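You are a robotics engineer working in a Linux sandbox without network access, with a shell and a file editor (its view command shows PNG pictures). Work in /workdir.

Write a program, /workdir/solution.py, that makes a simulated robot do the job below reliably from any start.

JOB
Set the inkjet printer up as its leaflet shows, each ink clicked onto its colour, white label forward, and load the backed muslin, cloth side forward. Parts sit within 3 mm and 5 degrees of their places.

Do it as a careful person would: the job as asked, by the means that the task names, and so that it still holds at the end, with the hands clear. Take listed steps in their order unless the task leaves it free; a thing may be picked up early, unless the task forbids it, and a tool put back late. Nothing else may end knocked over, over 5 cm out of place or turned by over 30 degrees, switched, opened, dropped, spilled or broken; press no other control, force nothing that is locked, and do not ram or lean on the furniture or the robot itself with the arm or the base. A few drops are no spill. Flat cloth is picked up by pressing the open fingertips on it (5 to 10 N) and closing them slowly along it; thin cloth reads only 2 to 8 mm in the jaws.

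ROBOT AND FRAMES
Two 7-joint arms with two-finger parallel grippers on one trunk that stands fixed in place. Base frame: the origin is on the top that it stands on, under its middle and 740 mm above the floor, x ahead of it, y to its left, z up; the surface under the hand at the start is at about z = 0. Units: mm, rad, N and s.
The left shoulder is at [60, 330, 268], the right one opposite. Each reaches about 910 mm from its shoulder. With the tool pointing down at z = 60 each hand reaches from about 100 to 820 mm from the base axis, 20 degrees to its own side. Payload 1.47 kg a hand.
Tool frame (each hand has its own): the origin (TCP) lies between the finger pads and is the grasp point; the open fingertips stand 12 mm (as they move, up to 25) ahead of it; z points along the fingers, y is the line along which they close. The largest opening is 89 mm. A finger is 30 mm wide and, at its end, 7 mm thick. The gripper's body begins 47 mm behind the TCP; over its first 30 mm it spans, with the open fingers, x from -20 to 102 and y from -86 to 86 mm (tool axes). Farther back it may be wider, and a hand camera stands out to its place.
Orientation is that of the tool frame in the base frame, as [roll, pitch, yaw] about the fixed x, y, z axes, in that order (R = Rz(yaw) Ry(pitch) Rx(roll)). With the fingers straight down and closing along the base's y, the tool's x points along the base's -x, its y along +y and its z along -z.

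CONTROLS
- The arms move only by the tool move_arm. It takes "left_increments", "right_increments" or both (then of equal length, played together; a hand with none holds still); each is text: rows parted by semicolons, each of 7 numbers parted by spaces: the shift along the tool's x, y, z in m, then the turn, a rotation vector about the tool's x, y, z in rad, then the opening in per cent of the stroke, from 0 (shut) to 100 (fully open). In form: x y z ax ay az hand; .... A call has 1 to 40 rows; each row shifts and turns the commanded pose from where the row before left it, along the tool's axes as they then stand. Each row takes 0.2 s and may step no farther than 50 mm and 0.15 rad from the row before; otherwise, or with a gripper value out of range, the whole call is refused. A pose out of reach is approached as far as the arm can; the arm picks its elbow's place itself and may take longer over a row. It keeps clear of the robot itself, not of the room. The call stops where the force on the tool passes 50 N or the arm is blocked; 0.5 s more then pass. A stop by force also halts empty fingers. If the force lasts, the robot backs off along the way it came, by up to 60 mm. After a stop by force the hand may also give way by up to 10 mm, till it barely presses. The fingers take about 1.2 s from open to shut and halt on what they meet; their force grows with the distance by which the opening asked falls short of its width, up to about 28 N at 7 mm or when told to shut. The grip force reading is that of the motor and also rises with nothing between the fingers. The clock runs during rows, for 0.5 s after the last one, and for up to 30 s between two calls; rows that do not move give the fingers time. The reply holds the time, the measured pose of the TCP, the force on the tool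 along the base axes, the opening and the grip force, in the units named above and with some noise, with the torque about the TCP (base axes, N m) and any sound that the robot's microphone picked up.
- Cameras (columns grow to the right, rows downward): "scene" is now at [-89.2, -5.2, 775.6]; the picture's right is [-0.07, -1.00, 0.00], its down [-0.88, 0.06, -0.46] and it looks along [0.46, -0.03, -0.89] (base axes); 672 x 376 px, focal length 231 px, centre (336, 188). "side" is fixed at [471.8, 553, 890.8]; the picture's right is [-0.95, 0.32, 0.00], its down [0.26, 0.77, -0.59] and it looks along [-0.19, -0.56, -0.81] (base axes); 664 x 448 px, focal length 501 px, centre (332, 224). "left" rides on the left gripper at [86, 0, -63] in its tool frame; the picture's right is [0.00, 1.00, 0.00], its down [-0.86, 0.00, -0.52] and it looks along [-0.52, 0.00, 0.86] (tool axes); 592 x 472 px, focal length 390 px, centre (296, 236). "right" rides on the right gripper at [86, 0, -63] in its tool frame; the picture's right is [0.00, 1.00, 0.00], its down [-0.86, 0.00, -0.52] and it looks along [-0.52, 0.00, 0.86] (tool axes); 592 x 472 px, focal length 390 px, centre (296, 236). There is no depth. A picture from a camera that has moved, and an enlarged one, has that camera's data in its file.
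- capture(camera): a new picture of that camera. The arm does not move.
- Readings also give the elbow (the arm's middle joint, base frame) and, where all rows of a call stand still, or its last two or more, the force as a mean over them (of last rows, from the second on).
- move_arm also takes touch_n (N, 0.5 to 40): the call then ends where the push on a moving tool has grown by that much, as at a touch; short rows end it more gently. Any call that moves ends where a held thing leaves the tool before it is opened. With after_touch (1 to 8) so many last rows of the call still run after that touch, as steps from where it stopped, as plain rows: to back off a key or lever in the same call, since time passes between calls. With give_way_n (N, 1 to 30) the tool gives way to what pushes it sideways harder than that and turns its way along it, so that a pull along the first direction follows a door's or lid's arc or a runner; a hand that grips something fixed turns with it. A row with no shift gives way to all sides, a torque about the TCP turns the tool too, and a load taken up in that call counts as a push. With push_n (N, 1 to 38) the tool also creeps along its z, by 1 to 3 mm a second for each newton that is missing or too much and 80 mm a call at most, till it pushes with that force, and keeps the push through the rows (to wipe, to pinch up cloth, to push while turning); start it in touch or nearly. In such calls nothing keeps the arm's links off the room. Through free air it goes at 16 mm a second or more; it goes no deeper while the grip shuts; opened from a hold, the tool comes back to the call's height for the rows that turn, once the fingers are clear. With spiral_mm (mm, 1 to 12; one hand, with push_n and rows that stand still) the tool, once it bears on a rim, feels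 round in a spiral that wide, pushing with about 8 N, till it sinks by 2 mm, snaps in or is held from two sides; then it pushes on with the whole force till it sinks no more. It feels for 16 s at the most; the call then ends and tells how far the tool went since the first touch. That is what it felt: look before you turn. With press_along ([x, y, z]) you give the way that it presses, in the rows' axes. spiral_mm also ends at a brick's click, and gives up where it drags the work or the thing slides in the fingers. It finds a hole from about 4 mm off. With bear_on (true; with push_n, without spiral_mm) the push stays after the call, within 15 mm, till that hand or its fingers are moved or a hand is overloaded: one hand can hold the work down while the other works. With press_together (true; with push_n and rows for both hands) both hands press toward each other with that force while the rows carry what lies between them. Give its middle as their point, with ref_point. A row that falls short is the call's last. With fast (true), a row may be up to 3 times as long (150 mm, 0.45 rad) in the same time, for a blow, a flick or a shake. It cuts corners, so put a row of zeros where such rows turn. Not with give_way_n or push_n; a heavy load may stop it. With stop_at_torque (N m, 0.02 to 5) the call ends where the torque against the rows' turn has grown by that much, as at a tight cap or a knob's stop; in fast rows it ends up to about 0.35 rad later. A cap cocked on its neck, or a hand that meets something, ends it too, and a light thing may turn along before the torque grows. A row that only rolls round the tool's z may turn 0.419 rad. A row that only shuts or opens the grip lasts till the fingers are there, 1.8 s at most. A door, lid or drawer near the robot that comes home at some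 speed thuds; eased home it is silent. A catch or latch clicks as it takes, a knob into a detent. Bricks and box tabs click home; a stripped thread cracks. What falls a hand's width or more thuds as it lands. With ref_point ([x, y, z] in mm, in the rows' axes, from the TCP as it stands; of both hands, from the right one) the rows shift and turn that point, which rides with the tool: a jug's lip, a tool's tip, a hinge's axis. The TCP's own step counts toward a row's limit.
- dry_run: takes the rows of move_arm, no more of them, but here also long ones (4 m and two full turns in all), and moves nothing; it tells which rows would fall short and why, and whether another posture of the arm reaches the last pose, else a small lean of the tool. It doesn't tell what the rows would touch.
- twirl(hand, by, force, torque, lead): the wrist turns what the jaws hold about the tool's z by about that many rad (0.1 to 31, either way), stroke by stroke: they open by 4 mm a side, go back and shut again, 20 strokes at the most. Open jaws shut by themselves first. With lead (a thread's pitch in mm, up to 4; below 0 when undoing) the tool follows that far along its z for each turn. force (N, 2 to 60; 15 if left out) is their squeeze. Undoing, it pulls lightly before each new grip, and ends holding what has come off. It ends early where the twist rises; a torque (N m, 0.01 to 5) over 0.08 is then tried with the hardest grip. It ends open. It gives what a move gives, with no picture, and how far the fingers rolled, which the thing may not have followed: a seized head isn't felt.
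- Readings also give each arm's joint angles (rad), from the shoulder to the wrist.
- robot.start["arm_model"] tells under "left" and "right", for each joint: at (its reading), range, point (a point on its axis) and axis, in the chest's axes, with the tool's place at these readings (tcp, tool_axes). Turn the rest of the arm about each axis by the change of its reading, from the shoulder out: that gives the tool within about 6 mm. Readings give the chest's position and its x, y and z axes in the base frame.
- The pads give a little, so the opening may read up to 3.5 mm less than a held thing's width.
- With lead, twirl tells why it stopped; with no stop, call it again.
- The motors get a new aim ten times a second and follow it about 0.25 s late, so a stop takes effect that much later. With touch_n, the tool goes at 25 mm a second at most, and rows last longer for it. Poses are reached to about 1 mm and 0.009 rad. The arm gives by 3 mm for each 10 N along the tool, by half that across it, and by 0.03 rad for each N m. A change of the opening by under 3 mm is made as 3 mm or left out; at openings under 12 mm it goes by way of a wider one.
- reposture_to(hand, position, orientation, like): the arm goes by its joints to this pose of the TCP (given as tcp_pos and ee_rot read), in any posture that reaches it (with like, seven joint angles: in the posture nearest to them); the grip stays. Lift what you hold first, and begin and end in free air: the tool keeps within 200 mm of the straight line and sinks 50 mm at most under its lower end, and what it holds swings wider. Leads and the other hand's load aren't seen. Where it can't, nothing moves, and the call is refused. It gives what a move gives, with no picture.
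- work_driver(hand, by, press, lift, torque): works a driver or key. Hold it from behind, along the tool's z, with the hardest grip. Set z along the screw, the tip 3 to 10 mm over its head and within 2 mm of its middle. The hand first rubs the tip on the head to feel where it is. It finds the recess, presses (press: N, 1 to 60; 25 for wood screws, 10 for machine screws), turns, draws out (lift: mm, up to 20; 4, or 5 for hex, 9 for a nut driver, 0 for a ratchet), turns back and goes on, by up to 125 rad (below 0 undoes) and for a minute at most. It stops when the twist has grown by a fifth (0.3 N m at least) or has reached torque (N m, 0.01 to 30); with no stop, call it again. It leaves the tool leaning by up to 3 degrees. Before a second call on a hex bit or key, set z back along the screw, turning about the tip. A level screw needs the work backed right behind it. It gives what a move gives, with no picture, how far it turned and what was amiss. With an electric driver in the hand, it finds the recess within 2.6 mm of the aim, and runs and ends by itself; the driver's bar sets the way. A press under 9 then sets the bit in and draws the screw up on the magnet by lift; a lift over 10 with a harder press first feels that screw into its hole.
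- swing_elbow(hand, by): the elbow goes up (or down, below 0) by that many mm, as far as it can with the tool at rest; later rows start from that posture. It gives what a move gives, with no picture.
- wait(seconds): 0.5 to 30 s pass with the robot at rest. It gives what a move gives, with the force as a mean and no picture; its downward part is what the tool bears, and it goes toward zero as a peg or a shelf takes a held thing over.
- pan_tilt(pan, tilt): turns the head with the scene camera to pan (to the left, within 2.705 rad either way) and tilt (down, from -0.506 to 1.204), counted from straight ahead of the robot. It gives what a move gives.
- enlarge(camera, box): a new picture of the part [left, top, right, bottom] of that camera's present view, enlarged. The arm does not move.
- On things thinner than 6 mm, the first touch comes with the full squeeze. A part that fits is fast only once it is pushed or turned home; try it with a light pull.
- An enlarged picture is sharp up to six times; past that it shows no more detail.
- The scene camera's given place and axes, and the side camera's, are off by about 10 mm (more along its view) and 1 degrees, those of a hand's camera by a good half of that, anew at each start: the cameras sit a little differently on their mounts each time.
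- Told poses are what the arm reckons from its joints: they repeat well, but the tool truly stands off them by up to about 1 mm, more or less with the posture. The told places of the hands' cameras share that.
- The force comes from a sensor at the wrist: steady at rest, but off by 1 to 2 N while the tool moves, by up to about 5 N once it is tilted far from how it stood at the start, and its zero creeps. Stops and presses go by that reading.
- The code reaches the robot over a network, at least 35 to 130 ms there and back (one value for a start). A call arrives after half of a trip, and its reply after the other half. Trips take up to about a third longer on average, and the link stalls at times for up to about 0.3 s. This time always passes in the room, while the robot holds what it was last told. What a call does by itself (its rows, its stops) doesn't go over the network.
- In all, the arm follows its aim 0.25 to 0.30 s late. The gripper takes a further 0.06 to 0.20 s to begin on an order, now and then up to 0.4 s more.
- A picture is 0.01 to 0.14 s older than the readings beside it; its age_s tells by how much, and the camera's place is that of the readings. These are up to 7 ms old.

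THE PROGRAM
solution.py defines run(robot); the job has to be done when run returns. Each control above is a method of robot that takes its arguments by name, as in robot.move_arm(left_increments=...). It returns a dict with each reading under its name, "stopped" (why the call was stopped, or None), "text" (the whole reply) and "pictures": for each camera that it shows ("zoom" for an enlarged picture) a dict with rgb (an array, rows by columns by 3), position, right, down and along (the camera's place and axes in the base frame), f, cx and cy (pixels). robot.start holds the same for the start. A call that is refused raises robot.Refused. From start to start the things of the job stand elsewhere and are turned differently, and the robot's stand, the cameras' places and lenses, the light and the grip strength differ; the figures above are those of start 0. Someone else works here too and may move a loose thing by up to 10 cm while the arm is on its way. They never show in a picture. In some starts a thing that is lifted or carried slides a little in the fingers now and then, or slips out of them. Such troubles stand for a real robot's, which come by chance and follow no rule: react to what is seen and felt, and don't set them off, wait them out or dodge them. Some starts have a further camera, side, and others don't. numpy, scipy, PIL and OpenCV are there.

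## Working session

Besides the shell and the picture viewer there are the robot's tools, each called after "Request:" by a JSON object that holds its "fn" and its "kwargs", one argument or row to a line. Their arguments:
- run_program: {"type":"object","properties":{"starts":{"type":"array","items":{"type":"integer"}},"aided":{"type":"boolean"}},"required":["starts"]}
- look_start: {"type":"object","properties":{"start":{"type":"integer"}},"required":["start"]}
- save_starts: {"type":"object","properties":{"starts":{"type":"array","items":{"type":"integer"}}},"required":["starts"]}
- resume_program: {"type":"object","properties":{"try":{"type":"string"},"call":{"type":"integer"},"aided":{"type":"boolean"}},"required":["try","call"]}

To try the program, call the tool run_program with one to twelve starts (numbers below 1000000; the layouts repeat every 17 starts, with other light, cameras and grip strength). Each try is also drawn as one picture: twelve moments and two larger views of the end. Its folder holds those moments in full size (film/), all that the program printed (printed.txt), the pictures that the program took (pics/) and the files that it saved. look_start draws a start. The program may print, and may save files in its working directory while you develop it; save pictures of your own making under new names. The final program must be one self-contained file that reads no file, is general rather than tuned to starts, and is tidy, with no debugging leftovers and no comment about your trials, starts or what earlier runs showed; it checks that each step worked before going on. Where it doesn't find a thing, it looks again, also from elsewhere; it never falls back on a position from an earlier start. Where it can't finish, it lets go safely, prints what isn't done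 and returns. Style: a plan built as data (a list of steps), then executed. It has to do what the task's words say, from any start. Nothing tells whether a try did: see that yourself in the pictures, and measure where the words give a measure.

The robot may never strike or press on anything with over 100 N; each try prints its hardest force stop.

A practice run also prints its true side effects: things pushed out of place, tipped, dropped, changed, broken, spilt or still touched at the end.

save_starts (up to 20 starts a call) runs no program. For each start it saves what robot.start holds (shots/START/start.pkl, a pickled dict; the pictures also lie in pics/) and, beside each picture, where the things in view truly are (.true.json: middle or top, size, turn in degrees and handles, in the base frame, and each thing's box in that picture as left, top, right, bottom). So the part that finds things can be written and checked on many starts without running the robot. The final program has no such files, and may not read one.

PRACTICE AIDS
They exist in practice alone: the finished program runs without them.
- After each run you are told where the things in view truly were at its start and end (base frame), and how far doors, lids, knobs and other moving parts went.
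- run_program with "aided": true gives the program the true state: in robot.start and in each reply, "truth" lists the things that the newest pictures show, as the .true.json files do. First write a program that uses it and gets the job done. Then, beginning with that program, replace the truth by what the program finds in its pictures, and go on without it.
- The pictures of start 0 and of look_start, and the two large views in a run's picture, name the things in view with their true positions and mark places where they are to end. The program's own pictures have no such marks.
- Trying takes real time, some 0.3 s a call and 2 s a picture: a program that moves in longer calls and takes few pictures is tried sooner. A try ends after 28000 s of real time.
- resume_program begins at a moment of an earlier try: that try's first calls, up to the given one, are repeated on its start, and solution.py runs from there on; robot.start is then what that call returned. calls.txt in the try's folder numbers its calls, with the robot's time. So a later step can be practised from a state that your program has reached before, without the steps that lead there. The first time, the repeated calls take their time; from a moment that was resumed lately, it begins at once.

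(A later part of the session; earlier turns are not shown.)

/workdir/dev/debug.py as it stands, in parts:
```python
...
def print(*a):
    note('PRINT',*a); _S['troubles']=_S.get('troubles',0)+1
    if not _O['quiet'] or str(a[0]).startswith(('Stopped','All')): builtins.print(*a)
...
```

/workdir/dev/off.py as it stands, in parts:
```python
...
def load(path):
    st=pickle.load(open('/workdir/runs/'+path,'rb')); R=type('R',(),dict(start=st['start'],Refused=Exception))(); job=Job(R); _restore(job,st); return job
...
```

```bash
cd /workdir && sed -n '/^135 /,/^156 /p' runs/027_start31/log.txt | cut -c1-140; python3 - <<'E'
import pickle,numpy as np
st=pickle.load(open('/workdir/runs/027_start31/state467.pkl','rb'))
print([ (t[:2,3].round(),np.degrees(np.arctan2(t[1,0],t[0,0])).round()) for t in st['trays']])
E
grep -n "printer cover board\|printer cover " runs/027_start31/log.txt | head -3; awk '$2=="repo"||$2=="move"' runs/027_start31/moves.txt | grep -v "touch_n" | awk '{for(i=1;i<=NF;i++) if($i ~ /^F\[/){gsub(/[F\[\],]/,"",$i);gsub(/[\[\],]/,"",$(i+1));gsub(/[\[\],]/,"",$(i+2)); if(sqrt($i^2+$(i+1)^2+$(i+2)^2)>5) print $1,$2,$3,$i,$(i+1),$(i+2)}}' | head
```

```text
135 234s view ink cartridge (234.4,-345.6,13.0|24/90) 0.90 o18 ~pink i[ 0.36 -0.59 -0. ]
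135 234s marks [ 0.01 0.05 0.02 -0.04 0.03 0.64 nan nan]
135 234s inspected ink cartridge (234.5,-345.5,13.0|-177/90) 0.90 ~pink i[ 0.48 -0.55 0. ]
138 238s view ink cartridge (263.1,-522.4,7.0|75/90) 0.87 o19 ~red in[ 0.14 -1.39 -0. ]
142 243s view ink cartridge (264.2,-521.0,7.0|59/90) 0.80 o20 ~red in[ 1.22 -0.01 -0. ]
142 243s marks [-0.03 0. -0.03 0.01 -1.02 -0.04 nan nan]
146 247s view ink cartridge (264.5,-521.9,7.0|-129/90) 0.52 o21 ~red in[ 1.48 -0.94 -0. ]
146 247s marks [ 0.03 -0. -0.04 0. -0.03 0.02 -1. -0.03]
155 257s spotted ink cartridge (264.3,-520.8,7.0|-84/90) 0.81 ~red in[ 1.28 0.21 -0. ]
158 260s view ink cartridge (263.0,-522.5,7.0|76/90) 0.86 o22 ~red in[ 0.03 -1.46 -0. ]
162 264s view ink cartridge (264.0,-520.9,7.0|53/90) 0.79 o23 ~red in[ 1.03 0.05 -0. ]
162 264s marks [-0.06 0.01 -0.02 0. -1.03 -0.03 nan nan]
166 269s view ink cartridge (264.5,-521.8,7.0|-2/90) 0.55 o24 ~red in[ 1.48 -0.78 -0. ]
166 269s marks [ 0. -0.01 -0.05 0.02 -0.01 0. -1.02 -0.03]
166 269s spotted ink cartridge (373.0,-345.5,26.0|89/0) 0.46 ~ink ta[ 35.01 -23.54 11. ]
170 275s view ink cartridge (372.1,-342.3,26.0|88/0) 0.32 o25 ~ink ta[ 34.14 -20.32 11. ]
173 280s view ink cartridge (372.9,-343.4,26.0|83/0) 0.20 o26 ~ink ta[ 34.94 -21.45 11. ]
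176 284s view ink cartridge (373.3,-342.7,26.0|83/0) 0.20 o27 ~ink ta[ 35.3 -20.67 11. ]
176 284s spotted ink cartridge (416.4,-568.6,16.1|85/90) 0.44 ~green [ 90.42 43.42 -15.91]
179 287s view ink cartridge (417.7,-572.6,7.0|157/90) 0.35 o28 ~green [ 91.74 39.41 -25. ]
182 292s view ink cartridge (416.0,-565.7,16.7|-174/90) 0.46 o29 ~green [ 90.05 46.29 -15.26]
185 296s view ink cartridge (416.3,-565.8,16.6|157/90) 0.43 o30 ~green [ 90.31 46.15 -15.39]
226 345s spotted ink cartridge (213.3,43.9,46.7|-144/90) 0.74 ~inkjet[-55.69 57.92 -1.25]
231 360s view ink cartridge (212.4,43.6,46.8|120/87) 0.78 o31 ~inkjet[-56.57 57.59 -1.18]
234 368s view ink cartridge (213.0,43.3,45.7|148/90) 0.66 o32 ~inkjet[-56.03 57.3 -2.33]
234 368s marks [nan nan nan nan nan nan nan nan]
237 370s view ink cartridge (212.9,43.3,45.8|166/90) 0.65 o33 ~inkjet[-56.1 57.35 -2.17]
237 370s marks [ nan nan -0.02 -0.14 nan nan nan nan]
240 378s view ink cartridge (213.1,43.5,45.3|69/90) 0.61 o34 ~inkjet[-55.87 57.49 -2.73]
240 378s marks [ 0.1 -0.04 -0.01 -0.11 nan nan nan nan]
243 381s view ink cartridge (212.9,43.4,45.9|14/90) 0.71 o35 ~inkjet[-56.09 57.36 -2.12]
243 381s marks [ nan nan nan nan 0.11 -0.03 -0.02 -0.14]
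243 381s inspected ink cartridge (212.9,43.4,45.9|14/90) 0.71 ~inkjet[-56.09 57.36 -2.12]
248 389s view ink cartridge (241.7,-267.4,13.0|132/90) 0.84 o36 ~yellow[-0.26 -0.36 0. ]
251 392s view ink cartridge (242.3,-266.9,13.0|-67/90) 0.90 o37 ~yellow[0.33 0.06 0. ]
251 392s marks [ nan 0.31 0.06 -0.02 nan nan -0.01 0.09]
254 396s view ink cartridge (242.3,-266.9,13.0|-134/90) 0.93 o38 ~yellow[0.32 0.09 0. ]
254 396s marks [ 0.31 nan 0.06 -0. 0. -0.03 -0.01 0.06]
257 400s view ink cartridge (242.4,-266.9,13.0|56/90) 0.91 o39 ~yellow[0.35 0.06 0. ]
257 400s marks [ 0.31 nan 0.05 -0. 0. -0.03 -0.01 0.06]
260 406s view ink cartridge (242.4,-266.9,13.0|-22/90) 0.91 o40 ~yellow[0.38 0.12 0. ]
260 406s marks [ 0.31 nan 0.05 -0. 0. -0.03 -0.01 0.06]
260 406s inspected ink cartridge (242.4,-266.9,13.0|148/90) 0.91 ~yellow[0.38 0.12 0. ]
263 410s view ink cartridge (308.7,-251.3,26.0|88/0) 0.83 o41 ~black [ 0.67 -0.33 -0. ]
266 415s view ink cartridge (308.9,-251.5,26.0|88/0) 0.89 o42 ~black [ 0.86 -0.5 0. ]
266 415s marks [-0.02 1.26 -0.07 0.03 nan nan 0.05 -0.03]
266 415s inspected ink cartridge (308.8,-251.5,26.0|-92/0) 0.89 ~black [ 0.83 -0.52 0. ]
269 419s view ink cartridge (307.0,-289.2,13.0|-75/90) 0.83 o43 ~blue i[ 0.01 -0.21 0. ]
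272 424s view ink cartridge (307.8,-289.3,13.0|32/90) 0.88 o44 ~blue i[ 0.79 -0.26 0. ]
272 424s marks [-0.39 0.26 0.06 -0.13 0.08 0.41 nan 0.01]
272 424s inspected ink cartridge (307.8,-289.2,13.0|-16/90) 0.88 ~blue i[ 0.79 -0.22 0. ]
276 428s view cover (275.8,-317.4,30.6|-91/0) 0.77 o45 ~blue i[-31.19 -28.41 17.62]
279 433s view cover (278.8,-315.3,24.7|-91/2) 0.65 o46 ~blue i[-28.19 -26.33 11.75]
288 444s spotted cover (405.6,-317.2,15.5|89/0) 0.56 ~feed r[-37.36 6.83 -6.5 ]
291 459s view cover (405.9,-312.7,7.7|88/5) 0.64 o47 ~feed r[-37.1 11.25 -14.29]
294 463s view cover (405.5,-313.5,15.5|89/0) 0.56 o48 ~feed r[-37.48 10.5 -6.5 ]
294 463s inspected cover (405.5,-313.5,15.5|89/0) 0.56 ~feed r[-37.48 10.5 -6.5 ]
335 515s spotted sheet support (383.3,266.4,57.2|-90/3) 0.48 ~backed[ -8.68 -3.59 -22.75]
340 523s view sheet support (384.6,267.2,58.5|-89/0) 0.15 o49 ~backed[ -7.4 -2.82 -21.5 ]
343 527s view sheet support (386.9,262.6,63.9|-93/2) 0.26 o50 ~backed[ -5.07 -7.38 -16.08]
346 531s view sheet support (387.5,267.2,58.5|-91/0) 0.14 o51 ~backed[ -4.55 -2.76 -21.5 ]
467 676s STATE feed roller
467 676s advance feed roller None 341.89 -44.22 109.85
471 683s hover feed roller (443.9,-324.7,21.8|-91/0) 0.80 o52 right [-0. -0. -1.] ~feed r[ 0.86 -0.75 -0.21]
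484 702s host printer (269.8,-14.7,-0.0|159/0) 0.79 o53 [-0.4 -0.5 -0.0|0.0 0.0 0.1] ~inkjet[ 0.84 -0.71 -48. ]
484 702s hold feed roller (262.6,-35.5,136.7|158/0) 0.82 o54 [-1.1 0.3 0.2|-0.0 0.0 -0.0] ~feed r[ 0.56 -0.5 -0.28]
490 710s host printer (269.3,-14.7,-0.0|159/0) 0.91 o55 [0.5 0.2 0.0|-0.0 0.0 -0.0] ~inkjet[ 0.29 -0.7 -48. ]
490 710s hold feed roller (262.5,-36.1,87.4|159/1) 0.79 o56 [-0.2 0.1 0.8|-0.0 0.3 0.0] ~feed r[ 0.54 -1.09 0.43]
495 718s insert (0, 0) 0.62 [0.4 -0.3 0.9|0.1 0.3 -0.1] [-1.3, -0.2, 0.5]
498 722s STATE feed roller
502 727s view feed roller (261.3,-34.6,65.9|159/0) 0.76 o57 ~feed r[ 0.29 -0.6 -0.09]
505 731s view feed roller (261.3,-34.6,65.8|159/0) 0.78 o58 ~feed r[ 0.25 -0.56 -0.17]
505 731s marks [ 0.82 -0.69]
505 731s inspected feed roller (261.3,-34.6,65.8|159/0) 0.78 ~feed r[ 0.25 -0.56 -0.17]
505 731s advance feed roller None 0.64 -0.17 0.11
505 731s STATE waste pad
505 731s advance waste pad None 465.21 -28.00 70.01
505 731s PRINT waste pad: no grip fits the ink cartridge where it lies
508 736s STATE waste pad
511 741s view ink cartridge (213.4,44.7,44.9|-21/90) 0.64 o59 ~inkjet[-55.6 58.71 -3.07]
514 748s view ink cartridge (213.3,44.9,45.8|115/92) 0.55 o60 ~inkjet[-55.7 58.9 -2.16]
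514 748s marks [ nan nan nan nan -0.02 -0.13 -0.07 -0.07]
517 751s view ink cartridge (212.9,43.3,45.4|-3/90) 0.60 o61 ~inkjet[-56.13 57.28 -2.65]
517 751s marks [nan nan nan nan nan nan nan nan]
520 755s view ink cartridge (214.0,46.8,46.0|101/92) 0.64 o62 ~inkjet[-54.99 60.76 -2. ]
520 755s marks [ nan nan -0.15 -0.14 -0.04 -0.14 -0.05 -0.04]
523 757s view ink cartridge (213.6,44.9,45.3|-5/90) 0.56 o63 ~inkjet[-55.36 58.95 -2.66]
523 757s marks [ nan nan -0.6 -0.05 0.09 -0.08 nan nan]
532 768s spotted ink cartridge (216.0,42.7,47.1|93/88) 0.75 ~inkjet[-53.04 56.68 -0.91]
535 772s view ink cartridge (224.1,47.5,61.0|-132/90) 0.62 o64 ~inkjet[-44.87 61.51 13.02]
538 777s view ink cartridge (216.5,42.4,46.1|3/93) 0.71 o65 ~inkjet[-52.5 56.41 -1.92]
538 777s marks [ nan nan -0.01 -0.2 -0.08 -0.02 nan nan]
541 781s view ink cartridge (216.3,42.6,46.2|-13/90) 0.67 o66 ~inkjet[-52.68 56.6 -1.81]
541 781s marks [ nan nan nan nan -0.07 -0. nan nan]
544 789s view ink cartridge (216.5,42.6,46.0|-20/93) 0.72 o67 ~inkjet[-52.45 56.57 -1.98]
544 789s marks [ nan nan -0.1 -0.01 -0.07 -0.01 nan nan]
547 793s view ink cartridge (216.4,42.3,46.1|-8/93) 0.74 o68 ~inkjet[-52.55 56.32 -1.94]
547 793s marks [ nan nan -0.06 -0. -0.07 -0.01 nan nan]
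547 793s spotted ink cartridge (361.9,-39.0,80.1|159/4) 0.65 ~inkjet[ 92.94 -25.03 32.11]
554 806s view ink cartridge (364.3,-37.7,81.3|158/0) 0.39 o69 ~inkjet[ 95.28 -23.69 33.31]
557 812s view ink cartridge (363.5,-38.5,79.7|158/0) 0.35 o70 ~inkjet[ 94.5 -24.49 31.68]
560 820s view ink cartridge (362.9,-38.5,80.6|158/0) 0.31 o71 ~inkjet[ 93.88 -24.47 32.64]
601 869s spotted ink cartridge (264.3,-520.8,7.0|60/90) 0.91 ~red in[ 1.27 0.16 -0. ]
604 876s view ink cartridge (263.1,-522.4,7.0|55/90) 0.87 o72 ~red in[ 0.09 -1.36 -0. ]
608 880s view ink cartridge (264.0,-520.9,7.0|39/90) 0.80 o73 ~red in[1. 0.05 0. ]
608 880s marks [-0.05 0.02 -0.03 -0. -1.19 -0.05 nan nan]
612 886s view ink cartridge (264.8,-521.7,7.0|1/90) 0.56 o74 ~red in[ 1.82 -0.66 -0. ]
612 886s marks [ 0.02 -0. -0.05 0.02 -0.01 0. -1.21 -0.04]
653 944s spotted ink cartridge (244.3,-62.0,115.1|69/0) 0.47 ~feed r[-16.68 -28. 49.14]
656 962s view ink cartridge (243.4,-63.6,114.8|65/0) 0.38 o75 ~feed r[-17.57 -29.64 48.85]
659 966s view ink cartridge (244.1,-64.2,116.8|66/0) 0.38 o76 ~feed r[-16.91 -30.16 50.76]
662 971s view ink cartridge (244.1,-64.9,115.1|67/0) 0.41 o77 ~feed r[-16.89 -30.86 49.12]
662 971s spotted ink cartridge (278.4,16.9,47.6|144/65) 0.46 ~inkjet[ 9.39 30.9 -0.39]
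667 981s view ink cartridge (280.2,29.4,67.7|-108/90) 0.58 o78 ~inkjet[11.23 43.42 19.68]
670 986s view ink cartridge (277.7,13.5,43.8|-160/90) 0.33 o79 ~inkjet[ 8.68 27.51 -4.18]
673 990s view ink cartridge (277.9,14.9,44.3|-151/90) 0.31 o80 ~inkjet[ 8.91 28.92 -3.68]
673 990s spotted ink cartridge (383.7,-543.8,14.0|-169/90) 0.45 ~green [ 57.7 68.23 -18.04]
679 1000s view ink cartridge (383.7,-534.7,25.2|117/90) 0.40 o81 ~green [57.72 77.29 -6.82]
683 1004s view ink cartridge (383.3,-540.9,19.1|-12/90) 0.40 o82 ~green [ 57.29 71.05 -12.88]
686 1009s view ink cartridge (383.3,-541.0,17.8|53/90) 0.39 o83 ~green [ 57.26 71.03 -14.24]
686 1009s advance waste pad None 465.21 -28.00 70.01
691 1014s hover waste pad (372.3,-392.8,28.0|89/0) 0.93 o84 right [ 0. -0. -1.] ~waste [0.31 0.17 0.01]
705 1033s host printer (269.7,-14.5,-0.0|159/0) 0.79 o85 [-0.3 -0.3 -0.0|-0.0 0.0 -0.0] ~inkjet[ 0.67 -0.5 -48. ]
705 1033s hold waste pad (215.7,43.6,126.1|159/0) 0.84 o86 [-1.0 0.2 -0.1|0.0 -0.0 0.0] ~waste [ 0.7 -0.43 0.08]
711 1040s host printer (269.8,-14.8,-0.0|159/0) 0.72 o87 [-0.3 0.2 -0.0|-0.0 0.0 -0.1] ~inkjet[ 0.82 -0.83 -48. ]
711 1040s hold waste pad (216.5,44.8,81.9|159/0) 0.82 o88 [-0.4 0.1 0.2|-0.0 0.2 0.0] ~waste [ 0.55 -1.2 -0.1 ]
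716 1050s insert (0, 0) -0.21 [-0.4 -0.4 0.1|0.1 0.2 -0.0] [-0.5, -0.3, -0.3]
719 1054s STATE waste pad
725 1064s view waste pad (215.8,45.0,57.4|159/0) 0.92 o89 ~waste [ 0.79 -0.97 1.36]
728 1067s view waste pad (215.6,45.2,56.6|159/0) 0.94 o90 ~waste [ 0.61 -0.83 0.6 ]
728 1067s marks [0.61 nan nan nan]
728 1067s inspected waste pad (215.6,45.2,56.6|159/0) 0.94 ~waste [ 0.61 -0.83 0.6 ]
728 1067s advance waste pad None 0.37 0.60 0.01
728 1067s STATE print head
728 1067s advance print head None 295.09 -31.00 110.06
732 1073s hover print head (374.7,-283.5,17.0|-91/0) 0.90 o91 left [-0. 0. -1.] ~print [ 0.67 -0.55 0.05]
746 1094s host printer (269.3,-15.1,-0.0|159/0) 0.78 o92 [0.4 0.5 -0.0|-0.0 -0.0 0.1] ~inkjet[ 0.31 -1.11 -48. ]
746 1094s hold print head (316.1,5.1,118.2|158/0) 0.73 o93 [-1.0 0.9 0.4|-0.0 0.0 -0.1] ~print [ 0.08 -0.87 0.19]
752 1102s host printer (269.3,-15.7,-0.0|159/0) 0.52 o94 [-0.2 0.5 0.0|-0.0 0.0 0.3] ~inkjet[ 0.3 -1.69 -48. ]
752 1102s hold print head (314.4,5.6,67.8|159/0) 0.70 o95 [0.1 0.1 0.0|-0.0 0.1 -0.0] ~print [ 0.45 -1.42 0.82]
757 1111s insert (0, 0) 0.47 [0.2 0.2 0.8|0.1 -0.1 -0.2] [-0.5, -0.2, -0.1]
760 1115s STATE print head
764 1120s view print head (314.5,5.9,51.3|159/0) 0.81 o96 ~print [-0.53 -0.06 3.29]
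767 1124s view print head (315.2,5.7,49.7|159/0) 0.88 o97 ~print [ 0.15 -0.32 1.67]
767 1124s marks [ 0.95 -0.65]
767 1124s inspected print head (315.2,5.7,49.7|159/0) 0.88 ~print [ 0.15 -0.32 1.67]
767 1124s advance print head None 0.39 1.67 0.36
780 1142s spotted ink cartridge (264.2,-521.0,7.0|-40/90) 0.73 ~red in[ 1.24 -0.04 -0. ]
783 1146s view ink cartridge (263.1,-522.8,7.0|80/90) 0.87 o98 ~red in[ 0.11 -1.78 -0. ]
787 1150s view ink cartridge (264.4,-521.1,7.0|63/90) 0.78 o99 ~red in[ 1.38 -0.12 -0. ]
787 1150s marks [-0.03 0.02 -0.02 0. -1.02 -0.03 nan nan]
791 1155s view ink cartridge (264.5,-521.9,7.0|18/90) 0.50 o100 ~red in[ 1.5 -0.89 -0. ]
791 1155s marks [ 0.01 -0.01 -0.04 0.02 -0.01 -0. -1. -0.03]
791 1155s spotted ink cartridge (418.5,-568.1,10.9|149/90) 0.54 ~green [ 92.46 43.93 -21.13]
797 1164s view ink cartridge (424.3,-574.2,21.9|-156/89) 0.46 o101 ~green [ 98.34 37.79 -10.1 ]
802 1170s view ink cartridge (419.4,-570.1,10.4|-90/90) 0.40 o102 ~green [ 93.42 41.86 -21.56]
806 1174s view ink cartridge (419.5,-570.1,10.5|-125/90) 0.37 o103 ~green [ 93.5 41.94 -21.5 ]
806 1174s spotted ink cartridge (459.7,-433.4,16.0|90/90) 0.51 ~ink ta[ 120.66 -111.42 1.01]
809 1177s view ink cartridge (458.3,-428.3,13.0|149/90) 0.25 o104 ~ink ta[ 119.28 -106.33 -2. ]
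812 1181s view ink cartridge (460.1,-435.2,10.0|178/90) 0.29 o105 ~ink ta[ 121.14 -113.17 -4.99]
816 1187s view ink cartridge (458.6,-433.1,9.2|180/90) 0.37 o106 ~ink ta[ 119.56 -111.13 -5.83]
816 1187s spotted ink cartridge (382.5,-541.2,16.9|54/90) 0.47 ~green [ 56.46 70.81 -15.05]
819 1190s view ink cartridge (373.8,-542.1,32.6|-80/94) 0.38 o107 ~green [47.81 69.86 0.61]
822 1196s view ink cartridge (382.4,-541.7,19.4|0/90) 0.29 o108 ~green [ 56.44 70.33 -12.56]
825 1200s view ink cartridge (383.5,-542.0,19.5|44/90) 0.29 o109 ~green [ 57.47 69.96 -12.51]
866 1250s spotted ink cartridge (286.0,16.6,62.0|6/90) 0.53 ~print [-28.99 10.56 14.04]
871 1272s view ink cartridge (283.1,16.8,55.8|-90/95) 0.65 o110 ~print [-31.94 10.77 7.84]
874 1276s view ink cartridge (284.9,17.4,58.9|18/96) 0.64 o111 ~print [-30.12 11.37 10.87]
874 1276s marks [ nan nan 0.35 -0.12 -0.11 0.04 nan nan]
877 1279s view ink cartridge (285.1,16.7,58.8|59/90) 0.51 o112 ~print [-29.93 10.75 10.75]
877 1279s marks [ 0.38 -0.13 -0.1 -0.2 0.01 0.76 -0.36 0.22]
877 1279s inspected ink cartridge (284.9,16.5,58.7|6/90) 0.51 ~print [-30.06 10.5 10.69]
877 1279s STATE black ink
877 1279s advance black ink [0.26 0.25 0.25] 245.61 -36.00 109.05
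881 1286s hover ink cartridge (308.2,-251.9,26.0|-92/0) 0.82 o113 left [ 0. 0. -1.] ~black [ 0.18 -0.94 0.01]
894 1306s host printer (269.4,-15.0,-0.0|159/0) 0.76 o114 [0.2 -0.7 0.0|-0.0 -0.0 -0.3] ~inkjet[ 0.39 -0.99 -48. ]
894 1306s host print head (315.1,5.6,48.0|159/0) 0.76 o115 [-0.2 0.3 0.0|-0.0 -0.0 -0.0] ~print [ 0.11 -0.42 -0. ]
894 1306s hold ink cartridge (357.6,-10.8,142.2|159/1) 0.61 o116 [-0.7 0.1 -0.2|-1.1 0.0 0.0] ~black [ 0.61 -0.81 -0.78]
900 1313s host printer (269.6,-14.7,-0.0|159/0) 0.86 o117 [-0.1 -0.3 0.0|0.0 0.0 -0.1] ~inkjet[ 0.58 -0.75 -48. ]
900 1313s host print head (315.4,5.7,48.0|159/0) 0.81 o118 [-0.3 0.3 0.0|-0.0 -0.0 0.0] ~print [ 0.41 -0.27 -0. ]
900 1313s hold ink cartridge (356.7,-10.7,86.6|159/0) 0.70 o119 [-0.2 0.1 0.1|0.2 0.0 0.0] ~black [ 0.69 -0.67 -0.43]
905 1320s insert (0, 0) 0.76 [0.4 -0.1 11.8|0.0 0.1 -0.1] [0.2, 0.7, 0.1]
906 1324s wedge -7.34 [-3.7, 6.9, 13.6] None
916 1339s top 4.57 [-0.2, -0.1, -0.3]
917 1345s EVENT move_arm None snap
917 1345s push -0.23 [1.8, -1.9, 34.7]
921 1352s top 0.37 [-0.2, 0.1, 0.3]
922 1354s STATE black ink
929 1363s view ink cartridge (357.6,-7.9,62.9|159/4) 0.81 o120 ~black [1.64 1.14 0.91]
< truncated lines 190-376 >
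...53]
1508 2272s view ink cartridge (382.6,-540.8,20.2|180/90) 0.38 o208 ~green [ 56.65 71.16 -11.82]
1511 2276s view ink cartridge (383.6,-539.8,21.4|32/90) 0.38 o209 ~green [ 57.62 72.16 -10.58]
1514 2282s view ink cartridge (383.2,-539.8,20.3|-177/93) 0.41 o210 ~green [ 57.16 72.21 -11.65]
1555 2333s spotted ink cartridge (403.5,280.3,26.0|2/0) 0.57 ~sheet [-42.54 8.28 -33. ]
1560 2353s view ink cartridge (402.4,278.8,22.3|2/9) 0.37 o211 ~sheet [-43.59 6.81 -36.73]
1563 2356s view ink cartridge (403.9,281.1,21.2|1/0) 0.29 o212 ~sheet [-42.1 9.1 -37.78]
1566 2361s view ink cartridge (404.2,279.9,21.7|1/0) 0.26 o213 ~sheet [-41.84 7.95 -37.27]
1566 2361s spotted ink cartridge (450.1,307.8,30.6|1/31) 0.52 ~sheet [ 4.09 35.82 -28.37]
1569 2364s view ink cartridge (448.4,305.8,30.5|-1/0) 0.34 o214 ~sheet [ 2.36 33.77 -28.53]
1572 2369s view ink cartridge (447.9,308.4,26.7|1/0) 0.38 o215 ~sheet [ 1.93 36.44 -32.31]
1575 2373s view ink cartridge (448.0,307.2,27.1|1/0) 0.39 o216 ~sheet [ 2.04 35.2 -31.86]
1575 2373s spotted ink cartridge (461.8,302.4,14.9|-1/90) 0.49 ~sheet [ 15.77 30.39 -44.1 ]
1578 2376s view ink cartridge (461.5,301.0,7.0|-76/90) 0.46 o217 ~sheet [ 15.45 28.97 -52. ]
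1581 2381s view ink cartridge (459.6,298.8,2.2|12/83) 0.40 o218 ~sheet [ 28.65 19.75 -56.84]
1584 2384s view ink cartridge (459.6,299.2,2.4|-8/84) 0.28 o219 ~sheet [ 28.58 20.17 -56.61]
1623 2428s spotted ink cartridge (284.2,13.1,62.0|126/90) 0.48 ~inkjet[15.18 27.07 14.01]
1629 2450s view ink cartridge (281.9,17.1,54.3|-17/95) 0.82 o220 ~inkjet[12.92 31.07 6.26]
1632 2455s view ink cartridge (285.5,14.0,61.2|-12/90) 0.61 o221 ~print [-29.47 6.97 13.24]
1632 2455s marks [-0.65 -0.08 nan nan -0.33 -0.11 0.1 -0.12]
1635 2460s view ink cartridge (285.4,15.0,56.3|47/86) 0.56 o222 ~print [-29.62 7.95 8.26]
1635 2460s marks [ 0.33 -0.02 -0.42 -0.07 nan nan -0.57 -0.05]
1638 2463s view ink cartridge (285.5,15.8,55.5|-102/90) 0.52 o223 ~print [-29.54 8.78 7.52]
1638 2463s marks [ 0.29 -0.02 -0.33 -0.08 nan nan -0.48 -0.02]
1641 2468s view ink cartridge (285.5,16.0,55.8|-77/90) 0.49 o224 ~print [-29.51 9.03 7.84]
1641 2468s spotted ink cartridge (251.9,30.5,72.2|-179/90) 0.46 ~waste [ 36.91 -15.5 16.2 ]
1644 2470s view ink cartridge (254.3,22.2,79.7|-7/90) 0.53 o225 ~inkjet[-14.71 36.17 31.72]
1647 2474s view ink cartridge (249.9,35.4,66.7|161/79) 0.52 o226 ~waste [ 34.87 -10.62 10.67]
1647 2474s marks [ nan nan 0.09 0.4 nan nan 0.28 -0.07]
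1647 2474s PRINT red ink: the ink cartridge was not found
1649 2478s STATE red ink
1659 2492s spotted ink cartridge (223.9,33.5,88.1|-9/100) 0.57 ~waste [ 8.89 -12.47 32.08]
1662 2499s view ink cartridge (226.5,34.3,93.6|27/93) 0.50 o227 ~waste [ 11.47 -11.65 37.59]
1665 2504s view ink cartridge (222.9,31.9,87.2|74/90) 0.39 o228 ~waste [ 7.91 -14.12 31.18]
1668 2508s view ink cartridge (223.7,32.6,88.4|-151/90) 0.45 o229 ~waste [ 8.72 -13.43 32.39]
1668 2508s spotted ink cartridge (187.3,24.6,91.4|96/90) 0.50 ~waste [-27.7 -21.39 35.41]
1671 2510s view ink cartridge (185.3,24.3,90.2|-132/90) 0.36 o230 ~waste [-29.68 -21.69 34.21]
1674 2514s view ink cartridge (185.0,26.0,88.7|-111/90) 0.45 o231 ~waste [-30.04 -19.96 32.74]
1677 2519s view ink cartridge (184.9,26.0,88.7|-37/90) 0.46 o232 ~waste [-30.06 -20.01 32.74]
1677 2519s spotted ink cartridge (252.8,34.2,70.4|14/90) 0.50 ~waste [ 37.76 -11.84 14.43]
1680 2522s view ink cartridge (251.4,35.4,67.1|-178/90) 0.47 o233 ~waste [ 36.35 -10.57 11.11]
1683 2526s view ink cartridge (251.7,36.3,68.3|139/83) 0.52 o234 ~waste [36.7 -9.73 12.3 ]
1683 2526s marks [ nan nan 0.07 0.36 0.08 0.13 0.27 0.23]
1686 2530s view ink cartridge (252.6,35.6,70.2|-4/90) 0.35 o235 ~waste [ 37.62 -10.4 14.17]
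1725 2579s spotted ink cartridge (264.3,-520.8,7.0|87/90) 0.91 ~red in[ 1.31 0.23 -0. ]
1728 2585s view ink cartridge (263.1,-522.5,7.0|35/90) 0.87 o236 ~red in[ 0.1 -1.48 -0. ]
1732 2590s view ink cartridge (264.1,-521.1,7.0|56/90) 0.79 o237 ~red in[ 1.14 -0.09 -0. ]
1732 2590s marks [-0.06 0. -0.01 0. -1. -0.03 nan nan]
1736 2594s view ink cartridge (264.3,-521.8,7.0|-40/90) 0.52 o238 ~red in[ 1.33 -0.75 -0. ]
1736 2594s marks [ 0.01 -0. -0.05 0.01 -0. 0. -0.99 -0.02]
1736 2594s spotted ink cartridge (384.9,312.5,28.8|-3/5) 0.52 ~backed[ 11.93 33.53 -51.18]
1741 2613s view ink cartridge (385.0,311.8,26.5|-0/3) 0.42 o239 ~backed[ 12.05 32.79 -53.46]
1744 2616s view ink cartridge (384.3,312.1,26.0|1/0) 0.30 o240 ~backed[ 12.32 32.13 -54. ]
1747 2622s view ink cartridge (386.1,312.2,30.7|2/0) 0.27 o241 ~backed[ 14.08 33.24 -49.31]
1747 2622s spotted ink cartridge (386.5,294.0,20.2|2/0) 0.50 ~sheet [-43.47 15.04 -38.75]
1750 2625s view ink cartridge (388.9,296.1,21.6|-0/0) 0.37 o242 ~sheet [-41.1 17.05 -37.36]
1753 2630s view ink cartridge (388.9,296.0,21.6|-0/0) 0.20 o243 ~sheet [-41.07 16.99 -37.4 ]
1756 2633s view ink cartridge (389.1,297.5,8.9|2/5) 0.25 o244 ~sheet [ 9.08 -8.52 -49.13]
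1756 2633s spotted ink cartridge (294.0,13.5,66.6|-63/90) 0.49 ~print [-20.96 6.54 18.6 ]
1759 2636s view ink cartridge (296.3,14.8,57.8|86/90) 0.49 o245 ~print [-18.65 7.79 9.76]
1762 2643s view ink cartridge (296.4,13.9,58.6|108/86) 0.55 o246 ~print [-18.6 6.91 10.62]
1762 2643s marks [-0.48 0.12 nan nan 0.86 -0.31 -0.07 -0.07]
1801 2687s spotted ink cartridge (287.2,17.7,65.6|-47/90) 0.48 ~print [-27.8 10.72 17.63]
1806 2708s view ink cartridge (280.8,14.9,52.9|-50/96) 0.67 o247 ~inkjet[11.76 28.93 4.95]
1809 2713s view ink cartridge (286.8,18.2,62.0|8/90) 0.50 o248 ~print [-28.19 11.25 13.97]
1809 2713s marks [ nan nan 0.45 -0.03 -0.06 -0.1 -0.22 0.23]
1809 2713s inspected ink cartridge (285.3,16.6,58.4|-44/93) 0.50 ~print [-29.69 9.62 10.43]
1809 2713s advance red ink [0.53 0.52 0.93] 13.72 -3.57 124.85
1809 2713s PRINT red ink: no grip fits the ink cartridge where it lies
1812 2718s STATE red ink
1815 2722s view ink cartridge (281.6,14.9,53.0|9/90) 0.56 o249 ~inkjet[12.6 28.9 5. ]
1818 2726s view ink cartridge (283.1,17.0,56.6|45/90) 0.49 o250 ~print [-31.89 10.03 8.55]
1821 2731s view ink cartridge (284.3,16.4,57.0|-137/90) 0.56 o251 ~print [-30.7 9.37 8.96]
1821 2731s marks [ 0.35 -0.06 nan nan nan nan nan nan]
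1824 2734s view ink cartridge (284.6,16.9,58.3|-163/90) 0.50 o252 ~print [-30.44 9.89 10.28]
1833 2745s spotted ink cartridge (355.4,-160.9,23.9|70/7) 0.73 ~yellow[113.44 106.05 10.95]
1838 2752s view ink cartridge (359.1,-159.6,23.8|69/0) 0.20 o253 ~black [ 2.08 -150.59 -38.18]
1841 2758s view ink cartridge (364.8,-164.9,32.9|69/0) 0.18 o254 ~black [ 7.84 -155.9 -29.07]
1844 2766s view ink cartridge (360.2,-162.7,31.0|72/0) 0.09 o255 ~black [ 3.19 -153.73 -30.96]
1844 2766s spotted ink cartridge (243.6,68.0,92.2|69/0) 0.57 ~waste [28.61 21.99 36.16]
1849 2778s view ink cartridge (232.8,66.8,77.1|70/7) 0.62 o256 ~waste [17.76 20.78 21.12]
1852 2783s view ink cartridge (242.2,68.3,91.3|72/0) 0.42 o257 ~waste [27.17 22.34 35.34]
1855 2787s view ink cartridge (242.2,68.6,91.4|71/0) 0.41 o258 ~waste [27.17 22.55 35.37]
1855 2787s spotted ink cartridge (369.5,-41.8,82.3|157/0) 0.56 ~black [ 12.48 -32.81 20.35]
1861 2796s view ink cartridge (373.4,-25.5,97.3|158/4) 0.70 o259 ~black [ 16.45 -16.45 35.25]
1864 2802s view ink cartridge (367.2,-41.0,85.0|158/0) 0.44 o260 ~black [ 10.22 -32.02 22.99]
1867 2805s view ink cartridge (367.7,-39.8,85.0|158/0) 0.40 o261 ~black [ 10.72 -30.83 23. ]
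1867 2805s spotted ink cartridge (214.0,31.7,88.9|130/88) 0.56 ~waste [ -0.96 -14.31 32.89]
1872 2813s view ink cartridge (217.3,31.1,93.3|-174/90) 0.36 o262 ~waste [ 2.34 -14.88 37.3 ]
1875 2818s view ink cartridge (213.5,31.2,87.5|51/90) 0.36 o263 ~waste [ -1.46 -14.82 31.55]
1878 2821s view ink cartridge (213.9,31.5,87.5|-137/90) 0.37 o264 ~waste [ -1.06 -14.5 31.54]
1918 2870s spotted ink cartridge (264.3,-520.9,7.0|83/90) 0.92 ~red in[ 1.33 0.12 -0. ]
1921 2876s view ink cartridge (263.3,-522.5,7.0|36/90) 0.87 o265 ~red in[ 0.27 -1.52 -0. ]
1925 2882s view ink cartridge (264.2,-521.1,7.0|38/90) 0.79 o266 ~red in[ 1.21 -0.06 -0. ]
1925 2882s marks [-0.06 -0. -0.01 0. -1.19 -0.04 nan nan]
1929 2886s view ink cartridge (265.1,-521.5,6.1|59/92) 0.56 o267 ~red in[ 2.06 -0.55 -0.95]
1929 2886s marks [ 0.03 -0.02 -0.05 -0. -0.01 0.01 -1.22 -0.03]
1929 2886s spotted ink cartridge (380.9,322.7,34.5|-2/0) 0.59 ~sheet [ 0.93 16.67 -24.47]
1934 2904s view ink cartridge (384.9,326.4,31.8|-3/0) 0.34 o268 ~sheet [ 4.9 20.44 -27.23]
1937 2908s view ink cartridge (381.0,322.5,29.0|-2/0) 0.31 o269 ~sheet [ 1.02 16.51 -29.97]
1940 2914s view ink cartridge (382.3,320.7,31.9|1/0) 0.26 o270 ~sheet [ 2.28 14.72 -27.12]
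1940 2914s spotted ink cartridge (380.1,305.0,35.2|177/0) 0.57 ~sheet [ 0.07 -0.97 -23.79]
1943 2917s view ink cartridge (381.0,302.5,35.4|177/0) 0.19 o271 ~sheet [ 1.04 -3.52 -23.59]
1946 2922s view ink cartridge (383.3,300.3,32.6|177/5) 0.29 o272 ~sheet [ 3.33 -5.69 -26.39]
1949 2925s view ink cartridge (383.0,303.3,32.8|177/3) 0.28 o273 ~sheet [ 2.98 -2.73 -26.21]
1949 2925s spotted ink cartridge (231.2,73.7,58.0|70/4) 0.52 ~waste [16.15 27.71 2.05]
1952 2929s view ink cartridge (240.4,75.9,67.8|68/0) 0.46 o274 ~waste [25.44 29.87 11.83]
1955 2934s view ink cartridge (231.9,75.0,61.9|70/10) 0.42 o275 ~waste [16.9 29. 5.92]
1958 2937s view ink cartridge (232.0,76.0,60.0|69/8) 0.41 o276 ~waste [16.96 30.03 3.95]
1997 2981s spotted ink cartridge (286.2,14.9,63.9|139/90) 0.46 ~print [-28.78 7.94 15.93]
2002 3002s view ink cartridge (283.9,16.0,57.6|36/90) 0.63 o277 ~print [-31.08 8.97 9.55]
2005 3006s view ink cartridge (284.2,16.0,57.8|37/90) 0.61 o278 ~print [-30.84 8.98 9.77]
2005 3006s marks [ nan nan 0.47 -0.16 -0.11 -0.19 -0.35 0.35]
2005 3006s spotted ink cartridge (418.3,-567.8,10.5|-25/90) 0.46 ~green [ 92.33 44.22 -21.46]
2011 3016s view ink cartridge (425.1,-574.4,23.2|-161/88) 0.48 o279 ~green [99.13 37.56 -8.82]
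2016 3022s view ink cartridge (419.5,-570.1,10.2|172/90) 0.41 o280 ~green [ 93.49 41.89 -21.79]
2020 3029s view ink cartridge (418.9,-569.4,10.6|27/90) 0.34 o281 ~green [ 92.89 42.59 -21.37]
2020 3029s spotted ink cartridge (331.9,275.4,26.0|-2/0) 0.46 ~backed[ 9.95 -34.65 -54. ]
2025 3038s view ink cartridge (328.2,274.1,22.3|-2/3) 0.48 o282 ~backed[ 6.22 -35.91 -57.72]
2028 3042s view ink cartridge (330.5,276.5,22.8|-3/0) 0.41 o283 ~backed[ 8.46 -33.54 -57.19]
2031 3046s view ink cartridge (331.2,278.1,26.0|-3/0) 0.35 o284 ~backed[ 9.24 -31.87 -54. ]
2040 3057s spotted ink cartridge (199.0,68.6,73.3|158/4) 0.66 ~waste [-15.99 22.57 17.31]
2043 3063s view ink cartridge (200.5,66.2,77.6|162/0) 0.29 o285 ~waste [-14.45 20.16 21.65]
2046 3067s view ink cartridge (200.3,69.4,72.4|161/0) 0.37 o286 ~waste [-14.66 23.41 16.36]
2049 3073s view ink cartridge (199.7,68.3,71.7|164/0) 0.31 o287 ~waste [-15.29 22.31 15.67]
2049 3073s spotted ink cartridge (202.4,76.2,78.7|157/0) 0.64 ~waste [-12.63 30.2 22.7 ]
2052 3078s view ink cartridge (199.7,77.3,83.3|158/9) 0.29 o288 ~waste [-15.27 31.27 27.28]
2055 3083s view ink cartridge (200.7,77.3,78.7|173/0) 0.31 o289 ~waste [-14.25 31.33 22.68]
2058 3086s view ink cartridge (201.4,76.5,82.4|164/0) 0.26 o290 ~waste [-13.62 30.54 26.43]
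2058 3086s spotted ink cartridge (228.1,69.0,86.3|7/90) 0.58 ~waste [13.07 22.99 30.31]
2061 3088s view ink cartridge (232.6,62.6,99.5|-110/90) 0.38 o291 ~waste [17.64 16.59 43.5 ]
2064 3092s view ink cartridge (226.6,69.0,85.3|163/90) 0.38 o292 ~waste [11.62 22.98 29.32]
2067 3098s view ink cartridge (227.4,68.3,85.6|-129/90) 0.50 o293 ~waste [12.37 22.27 29.55]
2067 3098s spotted ink cartridge (346.6,278.9,13.0|-7/90) 0.49 ~sheet [-33.43 -27.08 -46. ]
2070 3102s view ink cartridge (365.4,296.2,49.0|163/76) 0.52 o294 ~sheet [-14.59 -9.85 -9.96]
2073 3107s view ink cartridge (346.4,276.6,13.0|179/90) 0.29 o295 ~sheet [-33.62 -29.36 -46. ]
2076 3111s view ink cartridge (346.4,277.6,13.0|180/90) 0.23 o296 ~sheet [-33.58 -28.44 -46. ]
2115 3158s spotted ink cartridge (264.3,-520.8,7.0|20/90) 0.92 ~red in[ 1.35 0.19 -0. ]
2118 3164s view ink cartridge (263.1,-522.6,7.0|72/90) 0.87 o297 ~red in[ 0.13 -1.56 -0. ]
2122 3169s view ink cartridge (264.1,-521.1,7.0|41/90) 0.79 o298 ~red in[ 1.09 -0.11 -0. ]
2122 3169s marks [-0.05 -0. -0.01 0. -1.19 -0.04 nan nan]
2126 3173s view ink cartridge (264.8,-521.8,7.0|30/90) 0.51 o299 ~red in[ 1.8 -0.79 -0. ]
2126 3173s marks [ 0.03 0. -0.06 0. -0.02 0. -1.21 -0.03]
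2126 3173s spotted ink cartridge (380.2,305.8,35.4|176/0) 0.54 ~sheet [ 0.2 -0.16 -23.63]
2131 3191s view ink cartridge (380.7,305.8,34.7|177/0) 0.29 o300 ~sheet [ 0.65 -0.17 -24.31]
2134 3195s view ink cartridge (381.0,306.5,30.5|177/0) 0.30 o301 ~sheet [ 1.01 0.54 -28.49]
2137 3199s view ink cartridge (381.2,306.7,30.8|177/0) 0.32 o302 ~sheet [ 1.23 0.7 -28.19]
2137 3199s spotted ink cartridge (378.4,304.6,26.0|-3/0) 0.51 ~sheet [ -1.64 -1.4 -33. ]
2140 3202s view ink cartridge (381.1,309.1,22.8|-3/0) 0.29 o303 ~sheet [ 1.06 3.08 -36.25]
2143 3207s view ink cartridge (380.3,306.7,26.0|-3/0) 0.28 o304 ~sheet [ 0.26 0.7 -33. ]
2146 3211s view ink cartridge (379.9,305.2,26.0|-2/0) 0.24 o305 ~sheet [ -0.12 -0.83 -33. ]
2146 3211s spotted ink cartridge (230.7,73.8,57.9|71/4) 0.50 ~waste [15.68 27.78 1.88]
2149 3215s view ink cartridge (235.0,78.7,60.2|69/0) 0.61 o306 ~waste [20.01 32.69 4.24]
2152 3221s view ink cartridge (233.0,73.5,60.3|69/0) 0.31 o307 ~waste [17.98 27.46 4.27]
2155 3226s view ink cartridge (228.9,74.4,51.9|68/0) 0.40 o308 ~waste [13.9 28.35 -4.13]
2194 3272s spotted ink cartridge (228.3,45.5,92.6|-128/89) 0.50 ~waste [13.3 -0.5 36.57]
2199 3294s view ink cartridge (219.5,43.2,74.9|118/79) 0.65 o309 ~waste [ 4.55 -2.83 18.89]
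2202 3298s view ink cartridge (229.3,45.0,92.3|-5/90) 0.42 o310 ~waste [14.33 -1.04 36.29]
2205 3301s view ink cartridge (229.0,45.0,91.7|-160/90) 0.40 o311 ~waste [13.96 -0.99 35.65]
2205 3301s spotted ink cartridge (418.3,-567.8,10.7|-0/90) 0.47 ~green [ 92.29 44.23 -21.29]
2211 3311s view ink cartridge (422.5,-573.0,17.5|-177/90) 0.41 o312 ~green [ 96.53 39.02 -14.48]
2216 3316s view ink cartridge (419.4,-570.0,9.8|-122/90) 0.41 o313 ~green [ 93.38 42. -22.2 ]
2220 3325s view ink cartridge (418.7,-569.0,11.4|-87/90) 0.36 o314 ~green [ 92.71 43.04 -20.6 ]
2220 3325s spotted ink cartridge (276.4,-74.6,114.6|68/0) 0.47 ~feed r[ 15.43 -40.63 48.56]
2223 3328s view ink cartridge (281.5,-79.4,120.7|69/3) 0.48 o315 ~feed r[ 20.47 -45.38 54.73]
2226 3333s view ink cartridge (276.6,-74.1,112.3|68/0) 0.42 o316 ~feed r[ 15.63 -40.07 46.29]
2229 3337s view ink cartridge (276.8,-75.4,111.1|68/0) 0.43 o317 ~feed r[ 15.75 -41.36 45.11]
2229 3337s PRINT red ink: the ink cartridge was not found
2231 3342s PRINT Stopped: the red ink could not be put in its seat
2231 3342s PRINT Not done: pink ink, yellow ink, red ink, cover, sheet support, muslin sheet
2231 3342s END cpu 397.39
[(array([ 337., -320.]), np.float64(87.0)), (array([274., 270.]), np.float64(90.0))]
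918 move l 2.9 -6.0 9.6
1023 move r 4.9 4.9 8.9
1754 repo l 0.1 -2.0 4.6
```

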